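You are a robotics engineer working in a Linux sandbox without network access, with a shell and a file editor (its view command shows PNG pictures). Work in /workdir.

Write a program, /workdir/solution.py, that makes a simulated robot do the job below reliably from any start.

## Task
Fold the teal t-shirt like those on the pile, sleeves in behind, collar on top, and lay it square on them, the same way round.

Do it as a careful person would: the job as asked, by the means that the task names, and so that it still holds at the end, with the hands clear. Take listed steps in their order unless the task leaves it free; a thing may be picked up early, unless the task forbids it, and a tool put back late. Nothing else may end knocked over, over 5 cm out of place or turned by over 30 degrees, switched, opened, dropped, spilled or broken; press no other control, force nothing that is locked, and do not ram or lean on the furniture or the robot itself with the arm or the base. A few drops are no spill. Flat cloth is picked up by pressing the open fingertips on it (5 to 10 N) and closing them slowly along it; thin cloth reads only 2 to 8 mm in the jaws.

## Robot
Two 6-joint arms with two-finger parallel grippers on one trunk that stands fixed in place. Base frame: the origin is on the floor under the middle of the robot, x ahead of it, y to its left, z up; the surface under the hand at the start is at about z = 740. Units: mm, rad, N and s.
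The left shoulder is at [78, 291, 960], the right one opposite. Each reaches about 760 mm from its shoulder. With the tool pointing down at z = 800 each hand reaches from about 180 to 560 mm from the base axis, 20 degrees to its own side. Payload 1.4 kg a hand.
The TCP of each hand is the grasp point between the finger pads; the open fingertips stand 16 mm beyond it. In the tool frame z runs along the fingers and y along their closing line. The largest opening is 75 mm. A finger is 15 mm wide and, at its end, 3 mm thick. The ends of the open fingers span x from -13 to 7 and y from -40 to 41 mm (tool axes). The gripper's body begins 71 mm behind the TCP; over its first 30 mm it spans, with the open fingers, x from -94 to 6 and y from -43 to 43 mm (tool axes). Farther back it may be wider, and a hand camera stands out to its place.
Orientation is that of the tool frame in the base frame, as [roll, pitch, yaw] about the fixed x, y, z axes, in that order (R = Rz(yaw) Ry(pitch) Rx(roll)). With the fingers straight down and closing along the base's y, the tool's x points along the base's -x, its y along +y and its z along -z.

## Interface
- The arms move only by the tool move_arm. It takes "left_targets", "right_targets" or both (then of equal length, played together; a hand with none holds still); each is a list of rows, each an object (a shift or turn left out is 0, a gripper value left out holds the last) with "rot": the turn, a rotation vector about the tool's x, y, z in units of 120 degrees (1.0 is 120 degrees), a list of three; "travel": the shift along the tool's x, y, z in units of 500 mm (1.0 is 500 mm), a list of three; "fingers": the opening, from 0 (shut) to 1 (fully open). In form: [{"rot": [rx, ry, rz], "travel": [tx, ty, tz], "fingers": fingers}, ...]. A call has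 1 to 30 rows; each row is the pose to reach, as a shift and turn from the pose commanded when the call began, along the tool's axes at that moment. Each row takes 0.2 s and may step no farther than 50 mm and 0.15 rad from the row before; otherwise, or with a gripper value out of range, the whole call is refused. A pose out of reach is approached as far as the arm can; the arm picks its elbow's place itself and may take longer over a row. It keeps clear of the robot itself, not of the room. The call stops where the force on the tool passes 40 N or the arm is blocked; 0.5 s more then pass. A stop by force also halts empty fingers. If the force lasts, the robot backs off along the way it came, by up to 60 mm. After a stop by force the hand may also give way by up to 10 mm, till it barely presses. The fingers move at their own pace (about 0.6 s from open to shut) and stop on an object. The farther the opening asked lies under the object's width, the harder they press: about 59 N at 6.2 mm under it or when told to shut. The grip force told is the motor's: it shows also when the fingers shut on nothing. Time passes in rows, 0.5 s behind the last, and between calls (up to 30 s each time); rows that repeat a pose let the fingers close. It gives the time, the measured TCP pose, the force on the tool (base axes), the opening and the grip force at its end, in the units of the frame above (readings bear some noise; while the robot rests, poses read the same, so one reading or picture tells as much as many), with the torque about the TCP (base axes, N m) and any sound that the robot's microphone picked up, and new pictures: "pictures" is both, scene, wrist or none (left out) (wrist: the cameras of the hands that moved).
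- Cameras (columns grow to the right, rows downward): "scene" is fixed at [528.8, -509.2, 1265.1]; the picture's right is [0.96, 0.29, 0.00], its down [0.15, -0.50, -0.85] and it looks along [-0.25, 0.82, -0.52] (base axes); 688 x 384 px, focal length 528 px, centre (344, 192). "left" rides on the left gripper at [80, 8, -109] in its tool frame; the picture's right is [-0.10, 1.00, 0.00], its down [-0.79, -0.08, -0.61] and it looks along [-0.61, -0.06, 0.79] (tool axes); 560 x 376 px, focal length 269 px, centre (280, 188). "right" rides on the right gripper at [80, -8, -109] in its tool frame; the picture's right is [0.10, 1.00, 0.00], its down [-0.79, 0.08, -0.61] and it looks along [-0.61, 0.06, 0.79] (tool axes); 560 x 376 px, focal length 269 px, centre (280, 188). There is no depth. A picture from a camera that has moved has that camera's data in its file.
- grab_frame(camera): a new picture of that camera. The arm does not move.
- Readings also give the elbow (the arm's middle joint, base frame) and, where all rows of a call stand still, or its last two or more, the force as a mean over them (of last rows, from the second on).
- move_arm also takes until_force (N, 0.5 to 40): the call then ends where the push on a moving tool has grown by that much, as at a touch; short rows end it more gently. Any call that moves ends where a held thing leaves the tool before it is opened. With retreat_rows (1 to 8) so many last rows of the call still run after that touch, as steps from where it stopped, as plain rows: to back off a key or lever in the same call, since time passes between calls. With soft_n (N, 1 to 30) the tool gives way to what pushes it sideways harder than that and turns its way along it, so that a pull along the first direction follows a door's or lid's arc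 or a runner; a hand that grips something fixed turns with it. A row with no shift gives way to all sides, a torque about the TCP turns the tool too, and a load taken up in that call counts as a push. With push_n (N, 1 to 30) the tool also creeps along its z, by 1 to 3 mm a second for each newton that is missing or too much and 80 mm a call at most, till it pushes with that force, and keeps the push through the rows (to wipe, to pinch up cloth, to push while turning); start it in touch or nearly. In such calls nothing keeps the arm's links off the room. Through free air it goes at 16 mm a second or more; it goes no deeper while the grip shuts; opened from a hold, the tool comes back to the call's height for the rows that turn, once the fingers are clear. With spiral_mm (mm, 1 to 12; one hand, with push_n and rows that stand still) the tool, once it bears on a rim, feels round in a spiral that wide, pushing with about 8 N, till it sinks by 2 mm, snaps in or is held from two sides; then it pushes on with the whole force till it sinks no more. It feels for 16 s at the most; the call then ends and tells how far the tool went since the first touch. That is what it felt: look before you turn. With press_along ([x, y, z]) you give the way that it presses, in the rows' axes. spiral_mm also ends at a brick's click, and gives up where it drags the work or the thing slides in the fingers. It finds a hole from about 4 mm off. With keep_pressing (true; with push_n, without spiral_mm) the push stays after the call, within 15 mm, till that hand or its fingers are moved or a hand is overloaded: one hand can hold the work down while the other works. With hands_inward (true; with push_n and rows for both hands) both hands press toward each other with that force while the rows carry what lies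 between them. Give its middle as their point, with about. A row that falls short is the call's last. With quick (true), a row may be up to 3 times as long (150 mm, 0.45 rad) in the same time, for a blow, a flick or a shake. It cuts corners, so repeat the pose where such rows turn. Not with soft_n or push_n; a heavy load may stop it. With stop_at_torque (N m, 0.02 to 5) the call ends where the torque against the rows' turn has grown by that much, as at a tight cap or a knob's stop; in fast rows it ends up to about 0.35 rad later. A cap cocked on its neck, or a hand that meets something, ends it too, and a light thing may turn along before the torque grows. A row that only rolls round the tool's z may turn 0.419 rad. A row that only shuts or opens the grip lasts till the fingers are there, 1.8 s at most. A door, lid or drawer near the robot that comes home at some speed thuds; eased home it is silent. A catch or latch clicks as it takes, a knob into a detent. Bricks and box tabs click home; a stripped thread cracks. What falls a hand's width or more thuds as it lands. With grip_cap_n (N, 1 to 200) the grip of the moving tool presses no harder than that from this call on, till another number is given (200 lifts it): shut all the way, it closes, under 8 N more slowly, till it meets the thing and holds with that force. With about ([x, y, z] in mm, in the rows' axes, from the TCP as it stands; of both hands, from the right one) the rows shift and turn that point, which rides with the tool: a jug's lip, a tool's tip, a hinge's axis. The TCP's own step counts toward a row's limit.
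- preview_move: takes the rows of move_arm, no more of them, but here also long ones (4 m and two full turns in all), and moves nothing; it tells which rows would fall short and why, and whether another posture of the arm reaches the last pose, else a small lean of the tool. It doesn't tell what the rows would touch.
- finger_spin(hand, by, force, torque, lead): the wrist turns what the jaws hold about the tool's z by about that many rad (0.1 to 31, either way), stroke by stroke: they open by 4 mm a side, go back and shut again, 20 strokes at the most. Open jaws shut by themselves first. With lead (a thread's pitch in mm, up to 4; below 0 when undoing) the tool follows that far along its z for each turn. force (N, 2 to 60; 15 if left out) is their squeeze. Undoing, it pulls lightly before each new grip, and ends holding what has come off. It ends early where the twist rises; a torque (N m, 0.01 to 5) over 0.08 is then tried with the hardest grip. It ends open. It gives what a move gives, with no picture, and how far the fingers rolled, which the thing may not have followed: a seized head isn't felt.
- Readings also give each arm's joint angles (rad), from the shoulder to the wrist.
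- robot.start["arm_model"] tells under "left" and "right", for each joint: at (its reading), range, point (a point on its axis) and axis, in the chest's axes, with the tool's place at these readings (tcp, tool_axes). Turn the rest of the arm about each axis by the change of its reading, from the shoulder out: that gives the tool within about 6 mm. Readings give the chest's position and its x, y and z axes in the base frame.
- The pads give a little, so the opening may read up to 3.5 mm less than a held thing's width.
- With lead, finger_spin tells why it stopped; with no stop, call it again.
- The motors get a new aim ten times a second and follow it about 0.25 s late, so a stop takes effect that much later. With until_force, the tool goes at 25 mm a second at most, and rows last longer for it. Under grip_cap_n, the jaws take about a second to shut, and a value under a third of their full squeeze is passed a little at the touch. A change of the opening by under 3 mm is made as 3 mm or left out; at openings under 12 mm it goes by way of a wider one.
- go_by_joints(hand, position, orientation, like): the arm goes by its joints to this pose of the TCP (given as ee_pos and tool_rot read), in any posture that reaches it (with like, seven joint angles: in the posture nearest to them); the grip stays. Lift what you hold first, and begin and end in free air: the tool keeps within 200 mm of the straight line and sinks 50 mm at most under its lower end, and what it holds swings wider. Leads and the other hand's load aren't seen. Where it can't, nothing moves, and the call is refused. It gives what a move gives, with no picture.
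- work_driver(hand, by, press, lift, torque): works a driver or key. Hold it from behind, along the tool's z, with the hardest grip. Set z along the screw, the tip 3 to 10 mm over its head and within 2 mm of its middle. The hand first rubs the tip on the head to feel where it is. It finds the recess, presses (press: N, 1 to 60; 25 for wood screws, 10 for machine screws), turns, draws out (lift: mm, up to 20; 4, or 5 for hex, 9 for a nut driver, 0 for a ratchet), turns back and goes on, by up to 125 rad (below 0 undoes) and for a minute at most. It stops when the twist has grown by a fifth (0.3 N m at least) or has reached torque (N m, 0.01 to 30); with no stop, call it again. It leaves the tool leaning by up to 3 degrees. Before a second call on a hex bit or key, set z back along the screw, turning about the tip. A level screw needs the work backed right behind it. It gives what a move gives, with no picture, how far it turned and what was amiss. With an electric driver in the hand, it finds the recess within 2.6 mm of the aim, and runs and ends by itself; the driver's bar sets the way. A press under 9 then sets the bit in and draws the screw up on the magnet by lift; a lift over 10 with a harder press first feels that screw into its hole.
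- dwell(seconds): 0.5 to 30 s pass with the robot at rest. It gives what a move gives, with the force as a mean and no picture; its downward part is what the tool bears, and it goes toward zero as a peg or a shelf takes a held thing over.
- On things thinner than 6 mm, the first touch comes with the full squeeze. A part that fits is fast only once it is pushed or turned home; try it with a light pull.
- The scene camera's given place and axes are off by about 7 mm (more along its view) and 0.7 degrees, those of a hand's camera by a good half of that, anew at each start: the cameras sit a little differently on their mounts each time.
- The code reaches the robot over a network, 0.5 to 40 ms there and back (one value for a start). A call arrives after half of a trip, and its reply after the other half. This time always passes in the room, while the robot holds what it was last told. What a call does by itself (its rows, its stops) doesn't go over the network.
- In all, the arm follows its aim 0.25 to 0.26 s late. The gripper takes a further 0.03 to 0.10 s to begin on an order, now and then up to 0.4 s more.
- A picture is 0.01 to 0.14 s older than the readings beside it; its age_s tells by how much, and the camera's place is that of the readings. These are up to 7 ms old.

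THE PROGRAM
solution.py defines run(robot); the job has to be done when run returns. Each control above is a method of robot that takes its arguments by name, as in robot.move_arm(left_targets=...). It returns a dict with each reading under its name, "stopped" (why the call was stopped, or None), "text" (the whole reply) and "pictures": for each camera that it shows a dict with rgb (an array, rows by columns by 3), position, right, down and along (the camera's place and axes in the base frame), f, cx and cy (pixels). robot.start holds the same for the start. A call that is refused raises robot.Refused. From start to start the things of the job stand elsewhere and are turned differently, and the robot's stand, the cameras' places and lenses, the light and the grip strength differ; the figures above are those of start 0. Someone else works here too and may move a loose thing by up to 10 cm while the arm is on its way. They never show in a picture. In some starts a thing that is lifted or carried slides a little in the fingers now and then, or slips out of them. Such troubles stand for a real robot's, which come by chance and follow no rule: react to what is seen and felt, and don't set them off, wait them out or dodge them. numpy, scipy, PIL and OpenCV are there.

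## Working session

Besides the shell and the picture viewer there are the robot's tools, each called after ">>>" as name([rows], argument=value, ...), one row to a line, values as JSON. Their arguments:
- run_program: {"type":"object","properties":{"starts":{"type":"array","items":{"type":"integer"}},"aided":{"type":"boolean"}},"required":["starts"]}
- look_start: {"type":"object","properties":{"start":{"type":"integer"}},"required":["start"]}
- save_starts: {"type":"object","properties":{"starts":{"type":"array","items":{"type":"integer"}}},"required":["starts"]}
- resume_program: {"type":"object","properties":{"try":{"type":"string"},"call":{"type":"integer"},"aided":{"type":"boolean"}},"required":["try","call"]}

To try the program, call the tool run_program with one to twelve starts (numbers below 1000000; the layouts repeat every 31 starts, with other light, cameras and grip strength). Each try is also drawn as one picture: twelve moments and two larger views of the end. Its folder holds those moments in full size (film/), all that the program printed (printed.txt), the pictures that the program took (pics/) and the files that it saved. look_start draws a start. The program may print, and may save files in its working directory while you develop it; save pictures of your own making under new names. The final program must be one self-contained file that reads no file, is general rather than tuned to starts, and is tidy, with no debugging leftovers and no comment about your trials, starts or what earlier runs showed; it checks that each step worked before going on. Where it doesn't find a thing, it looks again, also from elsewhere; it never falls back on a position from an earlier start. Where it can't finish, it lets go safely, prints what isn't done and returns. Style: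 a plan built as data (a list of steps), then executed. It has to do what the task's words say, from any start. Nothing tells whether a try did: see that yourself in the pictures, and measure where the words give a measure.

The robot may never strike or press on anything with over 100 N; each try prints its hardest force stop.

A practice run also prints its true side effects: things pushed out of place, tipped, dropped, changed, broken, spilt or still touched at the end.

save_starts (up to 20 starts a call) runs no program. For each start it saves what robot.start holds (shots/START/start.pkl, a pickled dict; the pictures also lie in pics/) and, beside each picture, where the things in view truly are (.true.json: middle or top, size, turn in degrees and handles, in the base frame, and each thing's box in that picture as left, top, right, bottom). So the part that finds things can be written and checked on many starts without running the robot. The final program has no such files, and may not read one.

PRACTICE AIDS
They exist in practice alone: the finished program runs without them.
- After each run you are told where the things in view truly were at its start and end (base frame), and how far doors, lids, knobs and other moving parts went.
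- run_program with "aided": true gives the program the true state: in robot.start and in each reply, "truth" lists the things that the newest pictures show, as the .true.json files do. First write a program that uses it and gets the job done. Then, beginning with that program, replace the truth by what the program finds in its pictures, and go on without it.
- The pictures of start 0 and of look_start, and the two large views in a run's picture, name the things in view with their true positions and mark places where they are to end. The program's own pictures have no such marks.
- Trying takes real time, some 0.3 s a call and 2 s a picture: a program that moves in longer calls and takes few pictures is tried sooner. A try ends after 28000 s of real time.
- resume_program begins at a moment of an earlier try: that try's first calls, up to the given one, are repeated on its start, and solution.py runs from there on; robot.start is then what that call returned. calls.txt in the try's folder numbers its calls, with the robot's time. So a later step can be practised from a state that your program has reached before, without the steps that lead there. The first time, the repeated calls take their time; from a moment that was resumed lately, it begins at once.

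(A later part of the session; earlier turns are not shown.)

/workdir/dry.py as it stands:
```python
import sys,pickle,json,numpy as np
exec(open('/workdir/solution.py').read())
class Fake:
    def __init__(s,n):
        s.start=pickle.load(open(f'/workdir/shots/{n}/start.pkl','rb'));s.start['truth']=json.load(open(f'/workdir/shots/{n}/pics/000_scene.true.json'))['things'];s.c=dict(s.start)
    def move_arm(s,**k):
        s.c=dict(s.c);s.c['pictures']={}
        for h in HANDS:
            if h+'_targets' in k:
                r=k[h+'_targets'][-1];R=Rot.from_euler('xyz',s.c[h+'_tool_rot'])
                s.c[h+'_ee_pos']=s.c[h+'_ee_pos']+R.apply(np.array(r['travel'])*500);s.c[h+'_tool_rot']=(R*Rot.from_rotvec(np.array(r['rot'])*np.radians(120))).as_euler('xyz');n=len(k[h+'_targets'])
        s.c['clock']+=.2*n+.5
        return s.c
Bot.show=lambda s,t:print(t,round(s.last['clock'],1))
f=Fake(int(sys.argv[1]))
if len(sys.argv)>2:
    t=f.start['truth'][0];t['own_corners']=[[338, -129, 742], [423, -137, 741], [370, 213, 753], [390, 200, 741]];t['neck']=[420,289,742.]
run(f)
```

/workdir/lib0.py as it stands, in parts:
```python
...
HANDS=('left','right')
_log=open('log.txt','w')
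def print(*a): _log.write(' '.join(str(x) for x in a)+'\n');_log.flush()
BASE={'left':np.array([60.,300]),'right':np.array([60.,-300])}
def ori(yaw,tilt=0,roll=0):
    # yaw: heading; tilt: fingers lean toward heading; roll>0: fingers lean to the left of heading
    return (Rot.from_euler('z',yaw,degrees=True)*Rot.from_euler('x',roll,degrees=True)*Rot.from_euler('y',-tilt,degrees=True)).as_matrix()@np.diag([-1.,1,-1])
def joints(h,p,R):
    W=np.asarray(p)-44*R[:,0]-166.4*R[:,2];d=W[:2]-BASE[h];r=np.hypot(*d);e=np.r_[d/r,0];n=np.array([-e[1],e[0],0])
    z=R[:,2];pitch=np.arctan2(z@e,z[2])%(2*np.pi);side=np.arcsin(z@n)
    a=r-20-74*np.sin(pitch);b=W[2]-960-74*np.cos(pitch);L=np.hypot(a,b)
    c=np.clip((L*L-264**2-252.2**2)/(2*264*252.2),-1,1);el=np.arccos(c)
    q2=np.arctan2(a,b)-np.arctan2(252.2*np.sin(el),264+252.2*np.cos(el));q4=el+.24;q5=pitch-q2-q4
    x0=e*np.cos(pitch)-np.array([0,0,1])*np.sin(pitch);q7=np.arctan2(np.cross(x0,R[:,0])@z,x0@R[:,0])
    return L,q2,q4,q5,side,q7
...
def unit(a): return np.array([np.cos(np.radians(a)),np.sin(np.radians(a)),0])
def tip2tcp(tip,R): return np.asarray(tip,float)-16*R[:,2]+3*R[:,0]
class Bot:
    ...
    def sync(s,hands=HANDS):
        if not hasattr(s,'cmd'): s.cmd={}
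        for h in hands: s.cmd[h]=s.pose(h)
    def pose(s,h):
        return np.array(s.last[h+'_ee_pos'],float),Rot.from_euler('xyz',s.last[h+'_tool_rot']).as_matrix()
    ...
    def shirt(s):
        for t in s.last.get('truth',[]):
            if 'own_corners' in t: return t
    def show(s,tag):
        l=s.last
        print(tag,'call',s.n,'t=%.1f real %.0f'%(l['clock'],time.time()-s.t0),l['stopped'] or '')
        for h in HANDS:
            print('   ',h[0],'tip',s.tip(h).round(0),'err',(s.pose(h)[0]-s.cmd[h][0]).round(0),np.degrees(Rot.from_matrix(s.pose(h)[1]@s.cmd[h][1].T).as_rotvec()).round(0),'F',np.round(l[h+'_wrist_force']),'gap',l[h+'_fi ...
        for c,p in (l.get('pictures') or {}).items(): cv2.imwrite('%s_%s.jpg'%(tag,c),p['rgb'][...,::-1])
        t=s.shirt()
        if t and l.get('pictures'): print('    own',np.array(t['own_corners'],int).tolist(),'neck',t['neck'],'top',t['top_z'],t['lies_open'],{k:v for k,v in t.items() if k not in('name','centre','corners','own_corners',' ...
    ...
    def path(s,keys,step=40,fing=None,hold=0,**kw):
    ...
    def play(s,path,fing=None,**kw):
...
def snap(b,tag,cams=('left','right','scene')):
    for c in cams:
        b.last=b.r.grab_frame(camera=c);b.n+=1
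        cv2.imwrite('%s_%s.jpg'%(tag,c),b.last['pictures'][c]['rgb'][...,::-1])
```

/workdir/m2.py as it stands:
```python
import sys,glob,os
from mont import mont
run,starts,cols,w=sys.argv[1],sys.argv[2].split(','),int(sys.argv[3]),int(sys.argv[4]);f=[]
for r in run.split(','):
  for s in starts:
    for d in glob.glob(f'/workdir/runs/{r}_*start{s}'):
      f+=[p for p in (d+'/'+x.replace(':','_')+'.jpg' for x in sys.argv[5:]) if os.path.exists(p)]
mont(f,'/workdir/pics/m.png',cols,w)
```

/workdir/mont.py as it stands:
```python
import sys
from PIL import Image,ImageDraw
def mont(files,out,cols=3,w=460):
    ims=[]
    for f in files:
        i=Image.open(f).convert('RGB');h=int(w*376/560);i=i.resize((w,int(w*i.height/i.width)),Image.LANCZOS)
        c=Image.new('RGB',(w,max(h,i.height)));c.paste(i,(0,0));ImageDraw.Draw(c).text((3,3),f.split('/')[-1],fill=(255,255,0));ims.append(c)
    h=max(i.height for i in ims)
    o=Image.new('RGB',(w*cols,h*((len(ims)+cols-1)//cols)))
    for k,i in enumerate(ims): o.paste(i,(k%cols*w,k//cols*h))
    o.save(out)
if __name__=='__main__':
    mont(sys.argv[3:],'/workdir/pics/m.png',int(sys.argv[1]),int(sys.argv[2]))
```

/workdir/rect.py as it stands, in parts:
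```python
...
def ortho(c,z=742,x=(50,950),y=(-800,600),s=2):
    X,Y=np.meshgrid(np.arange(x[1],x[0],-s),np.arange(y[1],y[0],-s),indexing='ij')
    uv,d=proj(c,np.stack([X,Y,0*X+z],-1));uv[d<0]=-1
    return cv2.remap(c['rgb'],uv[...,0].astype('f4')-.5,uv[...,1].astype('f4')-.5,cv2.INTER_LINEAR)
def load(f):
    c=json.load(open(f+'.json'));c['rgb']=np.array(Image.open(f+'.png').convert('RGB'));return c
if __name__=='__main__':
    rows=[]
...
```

```bash
cd /workdir && cat > colfit3.py <<'E'
import pickle,numpy as np
import matplotlib
E
python3 - <<'E'
import pickle,numpy as np
from scipy.optimize import least_squares
body,arm=pickle.load(open('/workdir/coldata.pkl','rb'))
FB=np.array([x[0] for x in body]);lb=np.array([x[1] for x in body]);X=np.array([x[2] for x in body])
rng=np.random.default_rng(0)
S0=np.array([(0,-3,38,10,10),(0,-3,-38,10,10),(0,-80,30,-80,20),(0,-80,-30,-80,20),(0,0,30,-80,20),(0,0,-30,-80,20),(0,-44,0,-140,45),(0,90,0,-120,20),(0,50,0,-140,10),(1,-40,0,0,45),(1,0,0,-74,50),(2,0,0,200,45)],float)
k=S0[:,0].astype(int)
def beam(S,B):
    p=np.einsum('nkij,kj->nki',FB[:,k],np.c_[S[:,:3],np.ones(len(S))]);q=np.stack([p[...,0]-B[0],p[...,2]-B[1],abs(p[...,1])-B[2]],-1)
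    d=np.linalg.norm(np.maximum(q,0),axis=-1)+np.minimum(q.max(-1),0)
    post=np.hypot(p[...,0]-B[3],p[...,1])-B[4]
    return np.minimum(d,post)-S[:,3],p
for B in ([140,800,450,0,40],[150,840,700,0,40],[130,780,600,0,40]):
    x0=np.r_[S0[:,1:].ravel(),B]
    def res(x):
        d=beam(x[:-5].reshape(-1,4),x[-5:])[0].min(1)
        return np.r_[np.where(lb,d,np.minimum(d,0)),.1*(x-x0)]
    r=least_squares(res,x0,loss='soft_l1',f_scale=2,max_nfev=80)
    S=r.x[:-5].reshape(-1,4);d,p=beam(S,r.x[-5:]);print(r.cost,r.x[-5:].round(),np.percentile(d.min(1)[lb==1],[1,5,25,50,75,95,99]).round())
print(np.c_[k,S,np.bincount(d.argmin(1)[lb==1],minlength=len(S))].round())
for i in np.argsort(-abs(d.min(1))*lb)[:14]: print(X[i].round(),body[i][3],d[i].min().round(),d[i].argmin(),p[i,d[i].argmin()].round())
E
```

```text
9224.139396904262 [155. 855. 426. -40.  17.] [-15.  -7.  -2.  -0.   2.  11.  64.]
9486.333085762917 [212. 914. 482. -11.  45.] [-13.  -8.  -2.  -0.   2.  12.  58.]
9259.70767546877 [155. 855. 426. -33.   6.] [-15.  -7.  -2.   0.   2.  10.  64.]
[[   0.   -2.   36.    1.   21.  260.]
 [   0.   -2.  -37.    3.   20.  224.]
 [   0.  -73.   40.  -62.   38.   91.]
 [   0.  -77.  -48.  -63.   30.   63.]
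 [   0.   -9.   44.  -57.   31.  132.]
 [   0.  -14.  -39.  -52.   38.  151.]
 [   0.  -50.    2. -131.   35.    4.]
 [   0.   86.    2. -123.   23.  249.]
 [   0.   93.  -37. -110.   -5.   36.]
 [   1.  -16.   -0.   -9.   51.   10.]
 [   1.   -3.   10.  -68.   52.    3.]
 [   2.   -1.    3.  205.   39.    0.]]
[ 254. -346.  954.] right 100.0 1 [ 239. -377.  941.]
[ 241. -162.  952.] right 97.0 0 [ 222. -131.  953.]
[ 162. -265.  972.] right 94.0 0 [ 161. -229.  970.]
[ 184. -390.  965.] right 81.0 1 [ 155. -412.  957.]
[188. 216. 950.] left 80.0 1 [165. 187. 955.]
[ 112. -406.  965.] right 80.0 0 [ 122. -372.  956.]
[ 166. -348.  958.] right 78.0 0 [ 155. -313.  954.]
[203. 320. 960.] left 75.0 1 [181. 293. 947.]
[ 235. -216.  935.] right 75.0 1 [ 233. -243.  909.]
[180. 386. 950.] left 69.0 1 [207. 373. 928.]
[ 182. -270.  951.] right 67.0 0 [ 150. -285.  944.]
[ 178. -150.  946.] right 65.0 0 [ 152. -125.  942.]
[ 250. -232.  859.] right 65.0 5 [ 252. -290.  891.]
[ 257. -243.  860.] right 61.0 7 [ 131. -267.  939.]
```

```bash
cd /workdir && cat > colfit2.py <<'E'
import pickle,numpy as np
from scipy.optimize import least_squares
body,arm=pickle.load(open('coldata.pkl','rb'))
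S0=np.array([(0,-2,37,2,20),(0,-2,-37,2,20),(0,-75,44,-62,32),(0,-75,-44,-62,32),(0,-12,42,-55,32),(0,-12,-42,-55,32),(0,-47,0,-125,45),(0,86,0,-123,23),(1,-16,0,-9,51),(1,-55,0,0,45),(1,-3,0,-68,52),(2,0,0,205,42),(2,-20,0,140,42),(2,-40,0,70,45),(2,-30,0,0,55),(3,0,0,180,45)],float)
k=S0[:,0].astype(int)
FB=np.array([x[0] for x in body]);lb=np.array([x[1] for x in body]);FA=np.array([x[0] for x in arm]);FO=np.array([x[1] for x in arm]);la=np.array([x[2] for x in arm])
def pts(F,S): return np.einsum('nkij,kj->nki',F[:,k],np.c_[S[:,:3],np.ones(len(S))])
def beam(F,S,B):
    p=pts(F,S);q=np.stack([p[...,0]-B[0],p[...,2]-B[1],abs(p[...,1])-B[2]],-1)
    d=np.linalg.norm(np.maximum(q,0),axis=-1)+np.minimum(q.max(-1),0)
    c=np.linalg.norm([p[...,0]-B[4],abs(p[...,1])-300,np.maximum(p[...,2]-B[6],0)],axis=0)-B[5]
    return np.minimum(d,c)-S[:,3]
def cl(S,B):
    d=beam(FB,S,B)[:,:11];a,o=pts(FA,S),pts(FO,S)
    e=np.linalg.norm(a[:,:,None]-o[:,None],axis=-1)-S[:,3][:,None]-S[:,3]-B[3]
    return d,e
def res(x):
    S=x[:-7].reshape(-1,4);d,e=cl(S,x[-7:]);d=d.min(1);e=e.min((1,2))
    return np.r_[np.where(lb,d,np.minimum(d,0)),np.where(la,e,np.minimum(e,0)),.4*(x-x0)]
x0=np.r_[S0[:,1:].ravel(),155,855,426,0,70,70,960]
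r=least_squares(res,x0,loss='soft_l1',f_scale=3,max_nfev=40)
S=r.x[:-7].reshape(-1,4);print(np.c_[k,S].round().astype(int).tolist(),r.x[-7:].round())
d,e=cl(S,r.x[-7:]);dd=d.min(1)[lb==1];ee=e.min((1,2))[la==1]
print(np.percentile(dd,[1,5,25,50,75,95,99]).round(),np.bincount(d.argmin(1)[lb==1]));print(np.percentile(ee,[1,5,25,50,75,95,99]).round())
print(np.percentile(d.min(1)[lb==0],[0,1,5]).round(),np.percentile(e.min((1,2))[la==0],[0,1,5]).round())
i=e.reshape(len(e),-1).argmin(1)[la==1];print(np.bincount(np.r_[i//len(S),i%len(S)]))
E
time python3 colfit2.py
```

```text
[[0, -4, 36, 1, 23], [0, -2, -39, 2, 21], [0, -80, 51, -61, 27], [0, -83, -54, -59, 24], [0, -3, 57, -55, 21], [0, 1, -61, -52, 16], [0, -43, 1, -155, 43], [0, 90, 0, -121, 21], [1, -3, 1, -9, 46], [1, -66, 0, -4, 49], [1, -2, 0, -69, 61], [2, -8, 1, 221, 55], [2, -24, -1, 163, 46], [2, -51, 0, 25, 93], [2, -30, 0, 0, 55], [3, 3, 5, 172, 55]] [154. 854. 427. -21.  44.  63. 968.]
[-17.  -7.  -2.  -0.   2.   9.  14.] [257 215  78  69 125 103  11 354   4   0   7]
[-15.  -9.  -3.   0.   3.  10.  15.]
[-12.  -2.   1.] [-15.  -7.   1.]
[ 65  57 191 182  54  42  71 127  55 723 261  59  29  89   0  13]
real	1m32.360s
user	1m21.395s
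sys	0m14.837s
```

```bash
cd /workdir && cat > col.py <<'E'
from scipy.optimize import least_squares
SPH=np.array([[0,-4,37,1,22],[0,-4,-37,1,22],[0,-81,52,-60,26],[0,-81,-52,-60,26],[0,-1,59,-54,19],[0,-1,-59,-54,19],[0,-43,0,-155,43],[0,90,0,-121,21],[1,-3,0,-9,46],[1,-66,0,-4,49],[1,-2,0,-69,61],[2,-8,0,221,55],[2,-24,0,163,46],[2,-51,0,25,93],[3,3,0,172,55]],float)
def spheres(h,p,R):
    L,q2,q4,q5,side,q7=joints(h,p,R)
    W=p-44*R[:,0]-166.4*R[:,2];d=W[:2]-BASE[h];e=np.r_[d/np.hypot(*d),0];n=np.array([-e[1],e[0],0])
    def fr(o,a): return np.array([e*np.cos(a)-Z*np.sin(a),n,e*np.sin(a)+Z*np.cos(a),o]).T
    S=np.r_[BASE[h],960]+20*e;up=fr(S,q2)
    F=np.array([np.c_[R,p],fr(W,q2+q4+q5),fr(S+264*up[:,2],q2+q4-.24),up])
    c=np.einsum('kij,kj->ki',F[SPH[:,0].astype(int)],np.c_[SPH[:,1:4],np.ones(len(SPH))])
    return c,np.array([(516-L),200*(3.05-q4),200*(1.536-abs(q5)),200*(1.53-abs(side)),200*(2.06-abs(q7)),200*(q2+1.5)])
def gaps(poses):
    out=[];cs=[]
    for h,(p,R) in poses.items():
        c,ik=spheres(h,p,R);cs.append(c);c=c[:11]
        q=np.c_[c[:,0]-154,c[:,2]-854,abs(c[:,1])-427];beam=np.linalg.norm(np.maximum(q,0),axis=1)+np.minimum(q.max(1),0)
        col=np.linalg.norm([c[:,0]-44,abs(c[:,1])-300,np.maximum(c[:,2]-968,0)],axis=0)-63
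        out+=[ik.min(),(np.minimum(beam,col)-SPH[:11,4]).min(),(c[2:,2]-SPH[2:11,4]).min()-740]
    if len(cs)==2: out.append((np.linalg.norm(cs[0][:,None]-cs[1],axis=-1)-SPH[:,4]-SPH[:,4,None]+21).min()-10)
    return np.array(out)
def solve(want,w=(2,1,1),need=15,x0=None):
    """want: hand->(tip,yaw,tilt,roll)"""
    hs=list(want);a0=np.array([want[h][1:4] for h in hs],float).ravel();W=np.tile(w,len(hs)) if len(w)==3 else np.array(w)
    def P(x):
        Rs=[ori(*x[3*i:3*i+3]) for i in range(len(hs))];return {h:(tip2tcp(want[h][0],R),R) for h,R in zip(hs,Rs)}
    r=least_squares(lambda x:np.r_[W*(x-a0)/10,np.minimum(gaps(P(x))-need,0)],a0 if x0 is None else x0,diff_step=None,x_scale=10,xtol=1e-3,ftol=1e-3,max_nfev=40)
    return r.x,gaps(P(r.x))
E
cat > t1.py <<'E'
src=open('lib0.py').read().replace("open('log.txt','w')","None");exec(src.replace('def print(','def _p('));exec(open('col.py').read())
import sys
np.set_printoptions(linewidth=200,suppress=True)
def side(s,o,a,far,i=0,z=-18,r=0):
    near=[h for h in HANDS if h!=far][0];o=np.r_[o,740.]
    P=lambda u:o+u*unit(a)+s*(92-i)*unit(a+90)+z*Z
    x,g=solve({far:(P(392),a,15,r),near:(P(30),a,0,r)});x=x-[a,0,0,a,0,0]
    return '%s g%d'%(x.round().astype(int),g.min())
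def half(o,a,z=-18,x=0,mode=0):
    m=np.r_[o,740.]+(218+x)*unit(a)+z*Z;w=74*unit(a+90)
    hl,hr,tl,tr=[(-90,90,25,25),(-90,-90,30,0),(0,0,0,0),(-45,45,10,10)][mode]
    x,g=solve({'left':(m+w,a+hl,tl,0),'right':(m-w,a+hr,tr,0)});x=x-[a,0,0,a,0,0]
    return '%s g%d'%(x.round().astype(int),g.min())
if __name__=='__main__':
  for o,a in (((220,0),0),((235,-30),15),((245,-60),25),((260,-90),35),((280,-120),45),((300,-140),55),((330,-150),66)):
    print(o,a);print('  A',side(1,o,a,'left'),side(1,o,a,'left',150,190),side(1,o,a,'left',-15,8,-25))
    print('  B',side(-1,o,a,'left'),side(-1,o,a,'left',150,190),side(-1,o,a,'left',-15,8,25));print('  B mirrored',side(-1,o,a,'right'))
    print('  H',[half(o,a,mode=m) for m in range(4)])
E
time python3 t1.py
```

```text
(220, 0) 0
  A [  0  25  -7  -1 -11   1] g14 [ -1  45 -19   0   0   0] g14 [  1  25 -29  -1  -3 -11] g14
  B [ -2  43 -14  14 -10  -2] g-2 [  0  35 -12   0  -4  10] g14 [ -3  46 -18   0  -7  23] g14
  B mirrored [  0  25   7   1 -11  -1] g14
  H ['[-90  25   0  90  25   0] g25', '[-90  30   0 -89  -2  -1] g14', '[ 0  0 -5  0  0  5] g14', '[-45  10   0  45  10   0] g-23']
(235, -30) 15
  A [  0  16   0   1 -12   0] g13 [ -1  38 -21   0   0   0] g14 [  0  15 -25   0  -7 -16] g14
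  B [ -5  41 -11   0   0   0] g2 [ 0 28 -9  0  0  0] g14 [ -5  46 -12   0   0  25] g14
  B mirrored [  4  37   3   3  -1 -15] g14
  H ['[-90  25   0  90  25   0] g25', '[-90  30   0 -90   0   0] g22', '[ 0  0 -5  0  0  5] g14', '[-45   9   1  45   9  -1] g-21']
(245, -60) 25
  A [  0  15   0   5 -13   0] g13 [ -1  33 -21   0   0   0] g14 [  0  15 -25   0  -9 -19] g14
  B [-13  39  -7   0   0   0] g8 [ 0 23 -7  0  0  0] g15 [ -4  43 -12   0   0  25] g14
  B mirrored [  2  41   4   4  -1 -21] g2
  H ['[-90  25   0  90  25   0] g25', '[-90  30   0 -90   0   0] g22', '[ 0  0 -5  0  2  5] g14', '[-45   9   1  45   9  -1] g-20']
(260, -90) 35
  A [  0  15   0   5 -10   3] g14 [  0  28 -20   0   0   0] g14 [  0  15 -25  -2 -10 -20] g14
  B [-16  37  -4   0   0   0] g13 [ 0 18 -3  0  0  0] g15 [ -4  36 -14   0   0  25] g14
  B mirrored [ -4  40  -5   1 -16   1] g-42
  H ['[-90  25   0  90  25   0] g25', '[-90  30   0 -90   0   0] g22', '[ 0 -1 -5  0  5  4] g14', '[-45   8   1  45   8  -2] g-17']
(280, -120) 45
  A [ 0 15  0  1 -5  4] g14 [  0  23 -17   0   0   0] g14 [  0  15 -25  -4 -14 -17] g14
  B [-9 28 -9  0  0  0] g13 [ 0 15  0  0  0  0] g25 [ -2  30 -14   0   0  25] g14
  B mirrored [  0  46  -8   0 -31  -3] g-58
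  H ['[-90  25   0  90  24  -2] g15', '[-90  30   0 -90   0   0] g14', '[ 0 -1 -5  0  8  3] g14', '[-45   9   1  45   9  -1] g-20']
(300, -140) 55
  A [ 0 15  0  0  0  0] g15 [  0  19 -12   0   0   0] g15 [  0  15 -25  -5 -16 -10] g14
  B [ 0 17 -8  0  0  0] g14 [ 0 15  0  0  0  0] g54 [ -2  24 -10   0   0  25] g14
  B mirrored [  8  43 -10   4 -11  -6] g-41
  H ['[-90  25   0  88  22  -5] g14', '[-90  30   0 -90   1   3] g15', '[ 0 -2 -6  1  9  2] g14', '[-45   9   1  45   9  -1] g-21']
(330, -150) 66
  A [ 0 15  0  0  0  0] g30 [ 0 16 -6  0  0  0] g14 [  0  15 -25  -3 -10  -9] g14
  B [ 0 15 -1  0  0  0] g14 [ 0 15  0  0  0  0] g62 [-1 19 -4  0  0 25] g15
  B mirrored [  3  36 -35   2 -15  -8] g-25
  H ['[-91  29  -1  82  15  -5] g14', '[-90  30   1 -90   4   6] g14', '[ 0  0 -7  1 12 -1] g14', '[-45   9   1  45   9  -2] g-20']
real	0m2.924s
user	0m2.884s
sys	0m0.120s
```

```bash
cd /workdir
cat > lib1.py <<'E'
def ang(d): return np.degrees(np.arctan2(d[1],d[0]))
def angles(R):
    y,r,t=Rot.from_matrix(R@np.diag([-1.,1,-1])).as_euler('ZXY',degrees=True);return np.array([y,-t,r])
def state(b,h):
    p,R=b.cmd[h];return np.r_[p+16*R[:,2]-3*R[:,0],angles(R)]
def topose(x):
    R=ori(*x[3:]);return tip2tcp(x[:3],R),R
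def fit(want,fixed,free,x0=None,need=15):
    hs=list(want);a0=np.concatenate([want[h] for h in hs]);idx=np.array([6*i+j for i in range(len(hs)) for j in range(0 if free else 3,6)])
    W=np.tile([.03,.03,.03,.2,.1,.1],len(hs))[idx]
    def full(d):
        x=a0.copy();x[idx]+=d;return x
    def G(d):
        x=full(d);return gaps({**fixed,**{h:topose(x[6*i:6*i+6]) for i,h in enumerate(hs)}})
    d=np.zeros(len(idx))
    if G(d).min()<need:
        d=least_squares(lambda d:np.r_[W*d,np.minimum(G(d)-need,0)],d+1e-3 if x0 is None else x0+1e-3,x_scale=10,xtol=1e-3,ftol=1e-3,max_nfev=30).x
    x=full(d);return {h:x[6*i:6*i+6] for i,h in enumerate(hs)},d,G(d)
def mv(b,keys,step=25,free=False,hold=0,tag=None,**kw):
    if isinstance(keys,dict): keys=[keys]
    hs=list(keys[0]);fixed={h:b.cmd[h] for h in HANDS if h not in hs}
    cur={h:state(b,h) for h in hs};path={h:[b.cmd[h]] for h in hs};d=None;worst=99
    for k in keys:
        k={h:np.r_[k[h][0],k[h][1:]] if len(k[h])==4 else np.array(k[h],float) for h in hs}
        k=fit(k,fixed,free)[0]
        n=int(np.ceil(max(max(np.linalg.norm((k[h]-cur[h])[:3])/step,np.linalg.norm((k[h]-cur[h])[3:])/7.5) for h in hs)+1e-6))
        for i in range(1,n+1):
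            x,d,g=fit({h:cur[h]+(k[h]-cur[h])*i/n for h in hs},fixed,free,d)
            if g.min()<worst: worst=g.min();wg=g
            P={h:topose(x[h]) for h in hs};D={h:(P[h][0]-path[h][-1][0],Rot.from_matrix(path[h][-1][1].T@P[h][1]).as_rotvec()) for h in hs}
            m=max(1,int(np.ceil(max(max(np.linalg.norm(a)/49,np.linalg.norm(w)/.148) for a,w in D.values()))))
            for h in hs:
                p0,R0=path[h][-1];path[h]+=[(p0+D[h][0]*j/m,R0@Rot.from_rotvec(D[h][1]*j/m).as_matrix()) for j in range(1,m+1)]
        cur=k
    if worst<5: print('TIGHT',tag,wg.round())
    r=b.play({h:p[1:]+[p[-1]]*hold for h,p in path.items()},**kw)
    if tag: b.show(tag);print('    ',{h:state(b,h).round().tolist() for h in hs})
    return r
def up(k,z): return {h:(np.asarray(v[0])+z*Z,*v[1:]) for h,v in k.items()}
def pinch(b,k,op=.55,depth=18,tag='pinch'):
    k=fit({h:np.r_[np.asarray(v[0])-depth*Z,v[1:]] for h,v in k.items()},{h:b.cmd[h] for h in HANDS if h not in k},False)[0]
    k={h:(v[:3]+depth*Z,*v[3:]) for h,v in k.items()}
    mv(b,up(k,110),45,free=True,fing=op)
    mv(b,up(k,22),40,fing=op,hold=1)
    for h in k:
        e=b.pose(h)[0]-b.cmd[h][0];b.cmd[h]=(b.cmd[h][0]+[e[0]*.7,e[1]*.7,0],b.cmd[h][1])
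    mv(b,up(k,-depth),14,fing=op,hold=1)
    b.play({h:[b.cmd[h]] for h in k},fing=0,pictures='both');b.show(tag)
def letgo(b,hs,op=.3,back=30,z=90):
    b.play({h:[b.cmd[h]] for h in hs},fing=op)
    k={h:state(b,h)+np.r_[-back*b.cmd[h][1][:,2],0,0,0] for h in hs}
    mv(b,k,20);mv(b,{h:v+[0,0,z,0,0,0] for h,v in k.items()},40,free=True)
def view(b,tag,l=(400,150,1000),r=(400,-150,1000)):
    mv(b,{'left':(l,-10,12,0),'right':(r,10,12,0)},48,free=True,fing=1,hold=1,pictures='both',tag=tag);b.sync()
E
cat > e10.py <<'E'
def run(robot):
    b=Bot(robot);b.n=26
    t=b.shirt();c=np.array(t['own_corners']);n=np.array(t['neck']);a=ang(n-(c[0]+c[1])/2);m=n-214*unit(a);m[2]=740;print(m,a)
    def ln(c,a,r=0,hw=76):
        c=np.array(c,float);w=unit(a+90)
        return {'left':(c+hw*w,a-90,30,r),'right':(c-hw*w,a-90,0,r)}
    pinch(b,ln(m,a,0,74),op=.5)
    A=25;E=np.array([370,-60,740.]);u=unit(A)
    mv(b,[ln(m+120*Z,a),ln(m+250*Z,a,15)],hold=2,fing=0,pictures='both',tag='up')
    mv(b,[ln(E+240*u+255*Z,A,35)],hold=2,fing=0,pictures='both',tag='turned')
    mv(b,[ln(E+235*u+220*Z,A,35),ln(E+105*u+90*Z,A,35),ln(E+25*u+30*Z,A,35),ln(E+12*Z,A,35)],22,hold=1,fing=0,pictures='both',tag='down')
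    letgo(b,HANDS);view(b,'end')
E
cat lib0.py col.py lib1.py e10.py > solution.py; sed -i "s/t\['own_corners'\]=.*/t['own_corners']=[[330,-150,742]]*4;t['neck']=[506,246,742.]/" dry.py; time python3 dry.py 0 1; cat log.txt; grep -A4 '^foldB' runs/008_start*/log.txt | grep own
```

```text
[419.08636826  50.4443286  740.        ] 66.03751102542182
TIGHT None [187.  94. 174. -23. 244. 180.   0.]
pinch 5.2
up 8.5
     {'left': [350.0, 81.0, 990.0, -25.0, 31.0, 20.0], 'right': [489.0, 20.0, 990.0, -26.0, 6.0, 26.0]}
turned 11.2
     {'left': [555.0, 110.0, 995.0, -65.0, 30.0, 35.0], 'right': [620.0, -27.0, 995.0, -65.0, 0.0, 39.0]}
down 15.5
     {'left': [338.0, 9.0, 752.0, -65.0, 28.0, 31.0], 'right': [402.0, -129.0, 752.0, -65.0, 0.0, 35.0]}
runs/008_start0/log.txt-    own [[259, -93, 742], [324, -127, 741], [392, 226, 751], [439, 187, 741]] neck [461.0, 276.0, 742.0] top 764.0 0.56 
runs/008_start15/log.txt-    own [[231, -73, 742], [290, -63, 742], [386, 252, 746], [451, 202, 741]] neck [447.0, 303.0, 742.0] top 772.0 0.54 
runs/008_start20/log.txt-    own [[253, -101, 742], [329, -129, 741], [384, 219, 745], [461, 190, 741]] neck [453.0, 277.0, 742.0] top 763.0 0.56 
runs/008_start23/log.txt-    own [[255, -90, 742], [319, -118, 742], [381, 233, 752], [400, 197, 741]] neck [454.0, 284.0, 742.0] top 765.0 0.53 Traceback (most recent call last):
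  File "/workdir/dry.py", line 18, in <module>
    run(f)
    ~~~^^^
  File "<string>", line 225, in run
  File "<string>", line 213, in view
  File "<string>", line 184, in mv
  File "<string>", line 175, in fit
  File "<string>", line 173, in G
  File "<string>", line 171, in full
numpy._core._exceptions._UFuncOutputCastingError: Cannot cast ufunc 'add' output from dtype('float64') to dtype('int64') with casting rule 'same_kind'

real	0m1.834s
user	0m1.813s
sys	0m0.102s
```

```bash
cd /workdir && sed -i "s/a0=np.concatenate(\[want\[h\] for h in hs\])/a0=np.concatenate([want[h] for h in hs]).astype(float)/; s/if g.min()<worst: worst=g.min();wg=g/if g.min()<worst: worst=g.min();wg=np.r_[g,np.concatenate(list(x.values()))]/" lib1.py && cat lib0.py col.py lib1.py e10.py > solution.py; python3 dry.py 0 1; head -3 log.txt
```

```text
[419.08636826  50.4443286  740.        ] 66.03751102542182
TIGHT None [187.  94. 174. -23. 244. 180.   0. 342.  95. 870. -20.  25.  -0. 458.
  -3. 870. -20.   0.   0.]
```

```bash
cd /workdir && python3 - <<'E'
s=open('lib1.py').read()
s=s.replace("d=least_squares(lambda d:np.r_[W*d,np.minimum(G(d)-need,0)],d+1e-3 if x0 is None else x0+1e-3,x_scale=10,xtol=1e-3,ftol=1e-3,max_nfev=30).x",
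"d=least_squares(lambda d:np.r_[W*(d-5),np.minimum(G(d-5)-need,0)],(d if x0 is None else x0)+5,xtol=1e-3,ftol=1e-3,max_nfev=30).x-5")
open('lib1.py','w').write(s)
E
cat lib0.py col.py lib1.py e10.py > solution.py; python3 dry.py 0 1; cat log.txt
```

```text
[419.08636826  50.4443286  740.        ] 66.03751102542182
pinch 5.0
up 8.3
     {'left': [350.0, 81.0, 990.0, -25.0, 31.0, 20.0], 'right': [489.0, 20.0, 990.0, -26.0, 6.0, 26.0]}
turned 11.0
     {'left': [555.0, 110.0, 995.0, -65.0, 30.0, 35.0], 'right': [620.0, -27.0, 995.0, -65.0, 0.0, 39.0]}
down 15.3
     {'left': [338.0, 9.0, 752.0, -65.0, 28.0, 31.0], 'right': [402.0, -129.0, 752.0, -65.0, 0.0, 35.0]}
end 21.1
     {'left': [400.0, 150.0, 1000.0, -10.0, 12.0, 0.0], 'right': [400.0, -150.0, 1000.0, 10.0, 12.0, 0.0]}
```

>>> resume_program(try="008_start0", call=26, aided=true)

```text
start 0: the program ran to its end; ended at 86 s after 11 calls; force stops 0; side effects: none; picture: runs/013_start0/film.png
truly, at the start (base frame, mm): teal t-shirt middle [488.0, 23.0, 742.0], its own corners (two of the hem, then the upper outer ends) [[236.0, 156.0, 742.0], [282.0, -174.0, 742.0], [637.0, -211.0, 743.0], [567.0, 289.0, 743.0]], the middle of its top edge [689.0, 51.0, 742.0], 100% lying open; folded teal t-shirt middle [380.0, -452.0, 771.0], turned -90.0 degrees; folded teal t-shirt middle [390.0, -449.0, 750.0], turned -92.0 degrees
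truly, at the end (base frame, mm): teal t-shirt middle [452.0, -10.0, 753.0], its own corners (two of the hem, then the upper outer ends) [[458.0, 131.0, 742.0], [554.0, -45.0, 750.0], [566.0, -3.0, 741.0], [471.0, 90.0, 745.0]], the middle of its top edge [526.0, 64.0, 742.0], 35% lying open; folded teal t-shirt middle [380.0, -452.0, 771.0], turned -90.0 degrees; folded teal t-shirt middle [390.0, -449.0, 750.0], turned -92.0 degrees
```

```bash
cd /workdir; cat runs/013_start0/log.txt | cut -c1-220; python3 m2.py 013 0 3 560 pinch:scene up:scene turned:scene down:scene end:scene end:right up:left up:right end:left
```

```text
[374.95855663  80.05901393 740.        ] 66.29280122448067
pinch call 30 t=68.1 real 26 
    l tip [323. 110. 747.] err [14.  0. 24.] [ 0. -5.  2.] F [-3.  6. 18.] gap 3.3 58.8
    r tip [445.  56. 746.] err [ 3.  6. 25.] [1. 1. 1.] F [-6. -5.  4.] gap 5.1 39.8
    own [[264, -82, 742], [356, -105, 742], [382, 216, 749], [437, 185, 741]] neck [441.0, 274.0, 742.0] top 766.0 0.52 
up call 31 t=72.0 real 48 
    l tip [301. 104. 997.] err [-5. -6.  6.] [-2. -2. -0.] F [ 0.  2. -2.] gap 3.0 58.4
    r tip [439.  58. 985.] err [-5.  9. -5.] [-1.  2.  1.] F [-2.  0. -2.] gap 4.8 39.0
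    own [[259, 89, 785], [426, 48, 805], [388, 58, 788], [298, 98, 821]] neck [320.0, 89.0, 794.0] top 1002.0 0.12 
     {'left': [305.0, 111.0, 990.0, -24.0, 30.0, 16.0], 'right': [445.0, 50.0, 990.0, -24.0, 3.0, 23.0]}
turned call 32 t=75.3 real 64 
    l tip [ 544.  105. 1002.] err [-11.  -5.   7.] [-1. -1. -0.] F [-3.  0. -1.] gap 3.0 58.8
    r tip [ 622.  -16. 1005.] err [ 2. 11. 10.] [ 0. -0.  2.] F [-8. -3. -3.] gap 4.8 38.6
    own [[505, 109, 789], [616, -13, 820], [592, 7, 803], [540, 102, 830]] neck [560.0, 76.0, 803.0] top 1007.0 0.13 
     {'left': [555.0, 110.0, 995.0, -65.0, 30.0, 35.0], 'right': [620.0, -27.0, 995.0, -65.0, 0.0, 39.0]}
down call 33 t=79.7 real 85 
    l tip [336.  -1. 767.] err [-2. -9. 15.] [-2. -2.  0.] F [0. 2. 2.] gap 3.0 58.9
    r tip [ 413. -116.  762.] err [11. 13. 10.] [ 1. -1.  1.] F [0. 0. 0.] gap 4.8 38.3
    own [[458, 131, 743], [553, -45, 750], [566, -3, 741], [470, 90, 746]] neck [525.0, 64.0, 742.0] top 782.0 0.34 
     {'left': [338.0, 9.0, 752.0, -65.0, 28.0, 31.0], 'right': [402.0, -129.0, 752.0, -65.0, -0.0, 35.0]}
end call 37 t=85.8 real 98 
    l tip [ 389.  149. 1006.] err [-11.  -1.   6.] [-0. -1. -1.] F [-4.  2. -2.] gap 74.7 0.0
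    r tip [ 407. -146. 1005.] err [7. 4. 5.] [ 1. -1. -1.] F [-6. -3. -4.] gap 75.0 0.0
    own [[458, 131, 742], [554, -45, 750], [566, -3, 741], [471, 90, 745]] neck [526.0, 64.0, 742.0] top 781.0 0.35 
     {'left': [400.0, 150.0, 1000.0, -10.0, 12.0, 0.0], 'right': [400.0, -150.0, 1000.0, 10.0, 12.0, 0.0]}
```

View /workdir/pics/m.png

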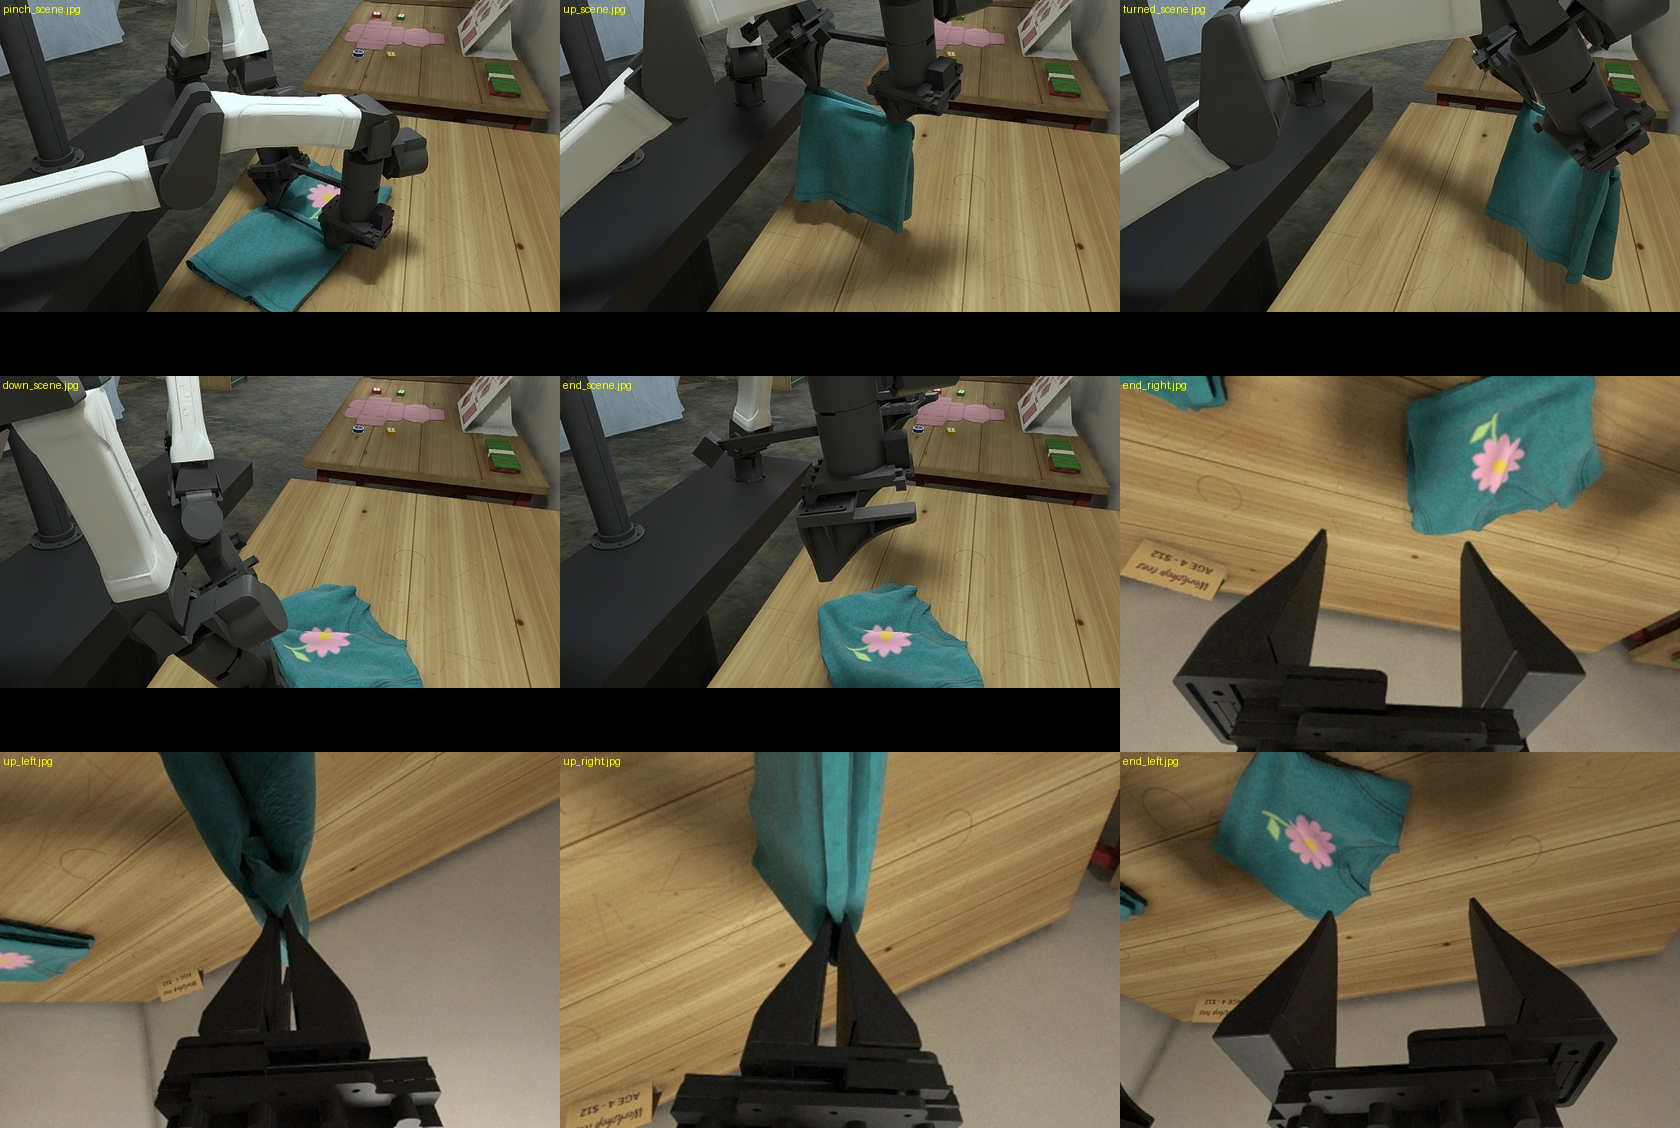

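```bash
cd /workdir && ls runs/013_start0/pics | tail -9; cat > top.py <<'E'
import sys,glob,numpy as np,cv2
from rect import *
def top(f,cx,cy,z=752,half=230,s=.85):
    c=load(f);o=ortho(c,z,(cx-half,cx+half),(cy-half,cy+half),s)
    for g in range(-1000,1000,50):
        r=int((cx+half-g)/s);k=int((cy+half-g)/s)
        for q in range(-1000,1000,50):
            cv2.circle(o,(int((cy+half-q)/s),r),1,(255,255,0),-1)
    cv2.putText(o,f.split('/')[-3]+' '+f.split('/')[-1],(4,14),0,.45,(255,255,255),1);return o
if __name__=='__main__':
    d=sys.argv[1];cx,cy=float(sys.argv[2]),float(sys.argv[3]);z=float(sys.argv[4]) if len(sys.argv)>4 else 752
    r=[top(sorted(glob.glob(f'runs/{d}/pics/*_{c}.png'))[-1][:-4],cx,cy,z) for c in('scene','left','right')]
    Image.fromarray(np.hstack(r)).save('pics/m.png')
E
python3 top.py 013_start0 450 0
```

```text
043_right.png
043_scene.json
043_scene.png
047_left.json
047_left.png
047_right.json
047_right.png
047_scene.json
047_scene.png
```

View /workdir/pics/m.png

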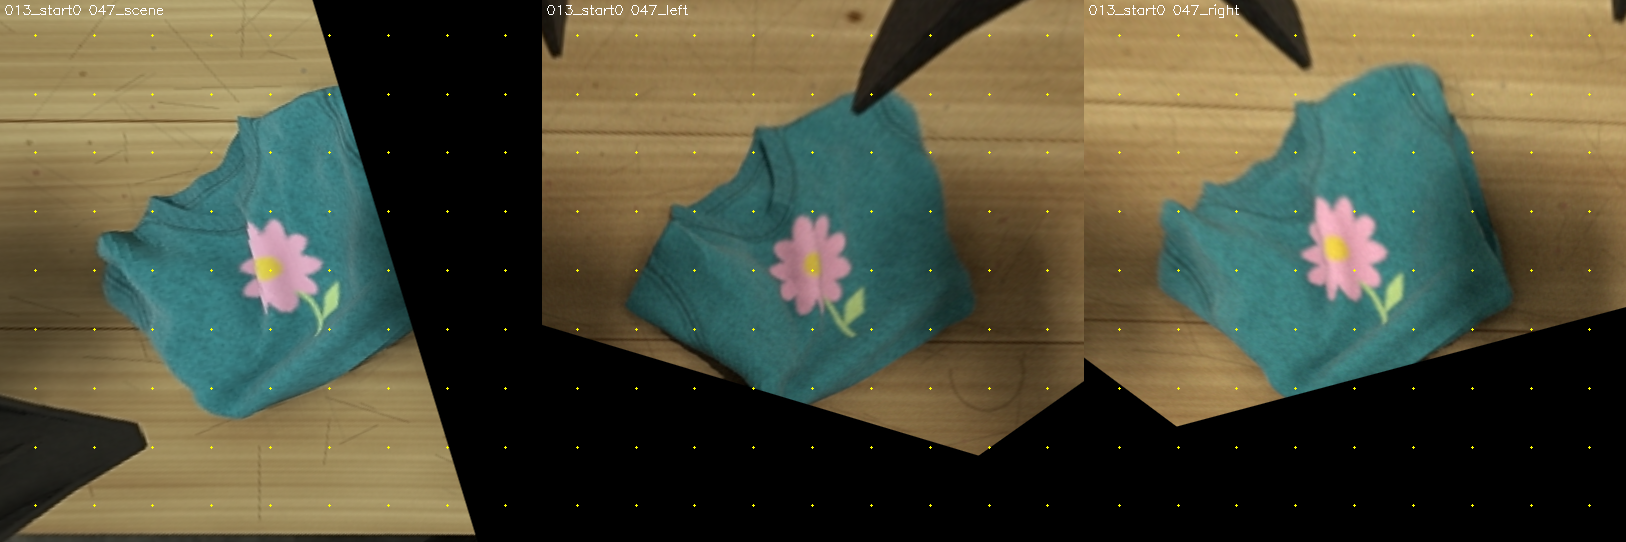

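```bash
cd /workdir
tail -3 runs/013_start0/calls.txt | cut -c1-200
cat > e11.py <<'E'
def clamp(b,h,edge,a,roll=45,op=.8,ins=35,tilt=10,s=1):
    # edge point on table; a: heading; cloth lies to side s (1 = left of heading)
    w=s*unit(a+90);R=ori(a,tilt,s*roll);off=R[:,1]*op*37.5*(1 if R[2,1]>0 else -1)
    k=lambda x,z:{h:(edge+x*w+z*Z+off,a,tilt,s*roll)}
    mv(b,k(-25,90),45,free=True,fing=op);mv(b,[k(-25,15),k(-20,-8)],20,fing=op,hold=1,tag='c0')
    mv(b,k(ins,-8),12,fing=op,hold=1,pictures='both',tag='c1')
    mv(b,{h:(edge+ins*w+10*Z,a,tilt,s*roll)},8,fing=0,hold=3,pictures='both',tag='c2')
    return edge+ins*w
def run(robot):
    b=Bot(robot);a=25
    mv(b,{'left':([600,250,860],-100,50,0)},48,free=True,fing=1)
    p=clamp(b,'right',np.array([515,-118,740.]),a+5);w=unit(a+90)
    for i,z in enumerate((50,80,110)):
        mv(b,{'right':(p+z*Z-15*(i+1)*w,a+5,10,55)},15,fing=0,hold=1,pictures='both',tag='l%d'%i);snap(b,'l%d'%i,['left'])
    mv(b,{'right':([430,-330,740+95],10,0,55)},20,fing=0,hold=1,pictures='both',tag='m0')
    mv(b,{'left':([430,50,950],-90,50,0)},48,free=True,fing=1,pictures='both',tag='m0')
    mv(b,{'right':([400,-420,740+85],0,0,55)},20,fing=0,hold=1,pictures='both',tag='m1');snap(b,'m1',['left'])
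    mv(b,{'right':([385,-530,740+58],0,0,55)},20,fing=0,hold=1,pictures='both',tag='m2');snap(b,'m2',['left'])
    letgo(b,['right'],.5,50);view(b,'end',(400,0,1000),(420,-420,1020))
E
cat lib0.py col.py lib1.py e11.py > solution.py; sed -i 's/^def mv/def mv/' lib1.py; cat >> dry.py <<'E'
E
python3 - <<'E'
s=open('/workdir/dry.py').read()
s=s.replace("Bot.show=","snap=lambda *a,**k:None\nBot.show=")
open('/workdir/dry.py','w').write(s)
E
python3 dry.py 0; grep -v "^  " log.txt
```

```text
35 81.6 s move_arm
36 82.7 s move_arm
37 85.8 s move_arm
c0 7.5
c1 9.2
c2 10.9
l0 12.2
l1 13.5
l2 14.8
m0 17.7
m0 19.4
m1 21.1
m2 23.0
end 28.8
```

>>> resume_program(try="013_start0", call=37, aided=true)

```text
start 0: the program ran to its end; ended at 116 s after 21 calls; force stops 0; side effects: none; picture: runs/014_start0/film.png
truly, at the start (base frame, mm): teal t-shirt middle [488.0, 23.0, 742.0], its own corners (two of the hem, then the upper outer ends) [[236.0, 156.0, 742.0], [282.0, -174.0, 742.0], [637.0, -211.0, 743.0], [567.0, 289.0, 743.0]], the middle of its top edge [689.0, 51.0, 742.0], 100% lying open; folded teal t-shirt middle [380.0, -452.0, 771.0], turned -90.0 degrees; folded teal t-shirt middle [390.0, -449.0, 750.0], turned -92.0 degrees
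truly, at the end (base frame, mm): teal t-shirt middle [410.0, -418.0, 784.0], its own corners (two of the hem, then the upper outer ends) [[492.0, -290.0, 747.0], [466.0, -509.0, 786.0], [496.0, -482.0, 777.0], [480.0, -330.0, 757.0]], the middle of its top edge [506.0, -415.0, 767.0], 32% lying open
```

```bash
cd /workdir; grep -v '^     {\|^    l tip' runs/014_start0/log.txt | cut -c1-180; python3 m2.py 014 0 4 420 c1:right c2:right c2:scene l0:left l1:left l1:scene l2:left m0:left m1:left m2:left end:left end:right
```

```text
c0 call 3 t=93.2 real 5 
    r tip [ 519. -120.  761.] err [ 5. -3.  8.] [ 0. -0. -0.] F [ 6. -1.  4.] gap 60.0 0.0
c1 call 4 t=94.9 real 11 
    r tip [503. -83. 761.] err [ 15. -13.   8.] [-2. -3. -0.] F [ 7. -2.  4.] gap 60.0 0.2
    own [[458, 131, 742], [554, -45, 750], [566, -3, 741], [471, 90, 745]] neck [526.0, 64.0, 742.0] top 781.0 0.35 
c2 call 5 t=96.7 real 21 
    r tip [497. -84. 757.] err [-0.  3.  7.] [ 0. -0.  0.] F [-6. -1.  2.] gap 5.4 58.9
    own [[458, 131, 742], [552, -49, 750], [567, -7, 741], [471, 90, 745]] neck [527.0, 62.0, 742.0] top 781.0 0.35 
l0 call 6 t=98.1 real 30 
    r tip [ 505. -102.  790.] err [ 1. -0.  0.] [-2. -1.  1.] F [-2.  0.  1.] gap 5.4 59.4
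    own [[459, 130, 743], [555, -73, 752], [574, -38, 741], [471, 89, 745]] neck [544.0, 37.0, 742.0] top 808.0 0.35 
l1 call 8 t=99.5 real 41 
    r tip [ 508. -116.  807.] err [ -2.  -1. -12.] [-2.  0.  1.] F [ 7.  0. -2.] gap 5.4 59.4
    own [[469, 115, 745], [554, -94, 762], [572, -65, 741], [480, 73, 745]] neck [550.0, 15.0, 742.0] top 825.0 0.34 
l2 call 10 t=100.9 real 50 
    r tip [ 514. -130.  837.] err [ -2.  -1. -12.] [-2.  1.  1.] F [-2.  1. -1.] gap 5.4 58.8
    own [[486, 90, 745], [556, -119, 788], [568, -100, 756], [495, 47, 745]] neck [561.0, -18.0, 745.0] top 855.0 0.31 
m0 call 12 t=103.9 real 69 
    r tip [ 435. -330.  834.] err [ 6. -0. -1.] [-1. -1.  1.] F [ 2.  1. -1.] gap 5.4 59.1
    own [[493, -111, 746], [479, -328, 785], [494, -314, 752], [485, -154, 745]] neck [521.0, -239.0, 742.0] top 854.0 0.3 
m0 call 13 t=105.7 real 84 
    r tip [ 435. -330.  834.] err [ 6. -0. -1.] [-1. -1.  1.] F [ 1.  0. -1.] gap 5.4 58.8
    own [[493, -111, 746], [480, -328, 786], [495, -314, 752], [485, -154, 745]] neck [521.0, -239.0, 742.0] top 854.0 0.3 
m1 call 14 t=107.5 real 99 
    r tip [ 407. -420.  825.] err [ 7. -0.  0.] [-1. -1.  1.] F [-3.  5.  1.] gap 5.4 58.8
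    own [[491, -191, 746], [470, -405, 789], [496, -382, 768], [478, -232, 745]] neck [505.0, -321.0, 745.0] top 846.0 0.3 
m2 call 16 t=109.5 real 115 
    r tip [ 393. -528.  807.] err [8. 1. 9.] [ 0. -1.  1.] F [-3.  5.  1.] gap 5.4 58.5
    own [[492, -290, 748], [466, -510, 787], [496, -483, 777], [480, -330, 757]] neck [505.0, -416.0, 768.0] top 831.0 0.32 
end call 21 t=115.8 real 128 
    r tip [ 423. -420. 1018.] err [ 3.  0. -2.] [-0.  1.  1.] F [-1. -1. -1.] gap 75.0 0.0
    own [[492, -290, 747], [466, -509, 786], [496, -482, 777], [480, -330, 757]] neck [506.0, -415.0, 767.0] top 825.0 0.32 
```

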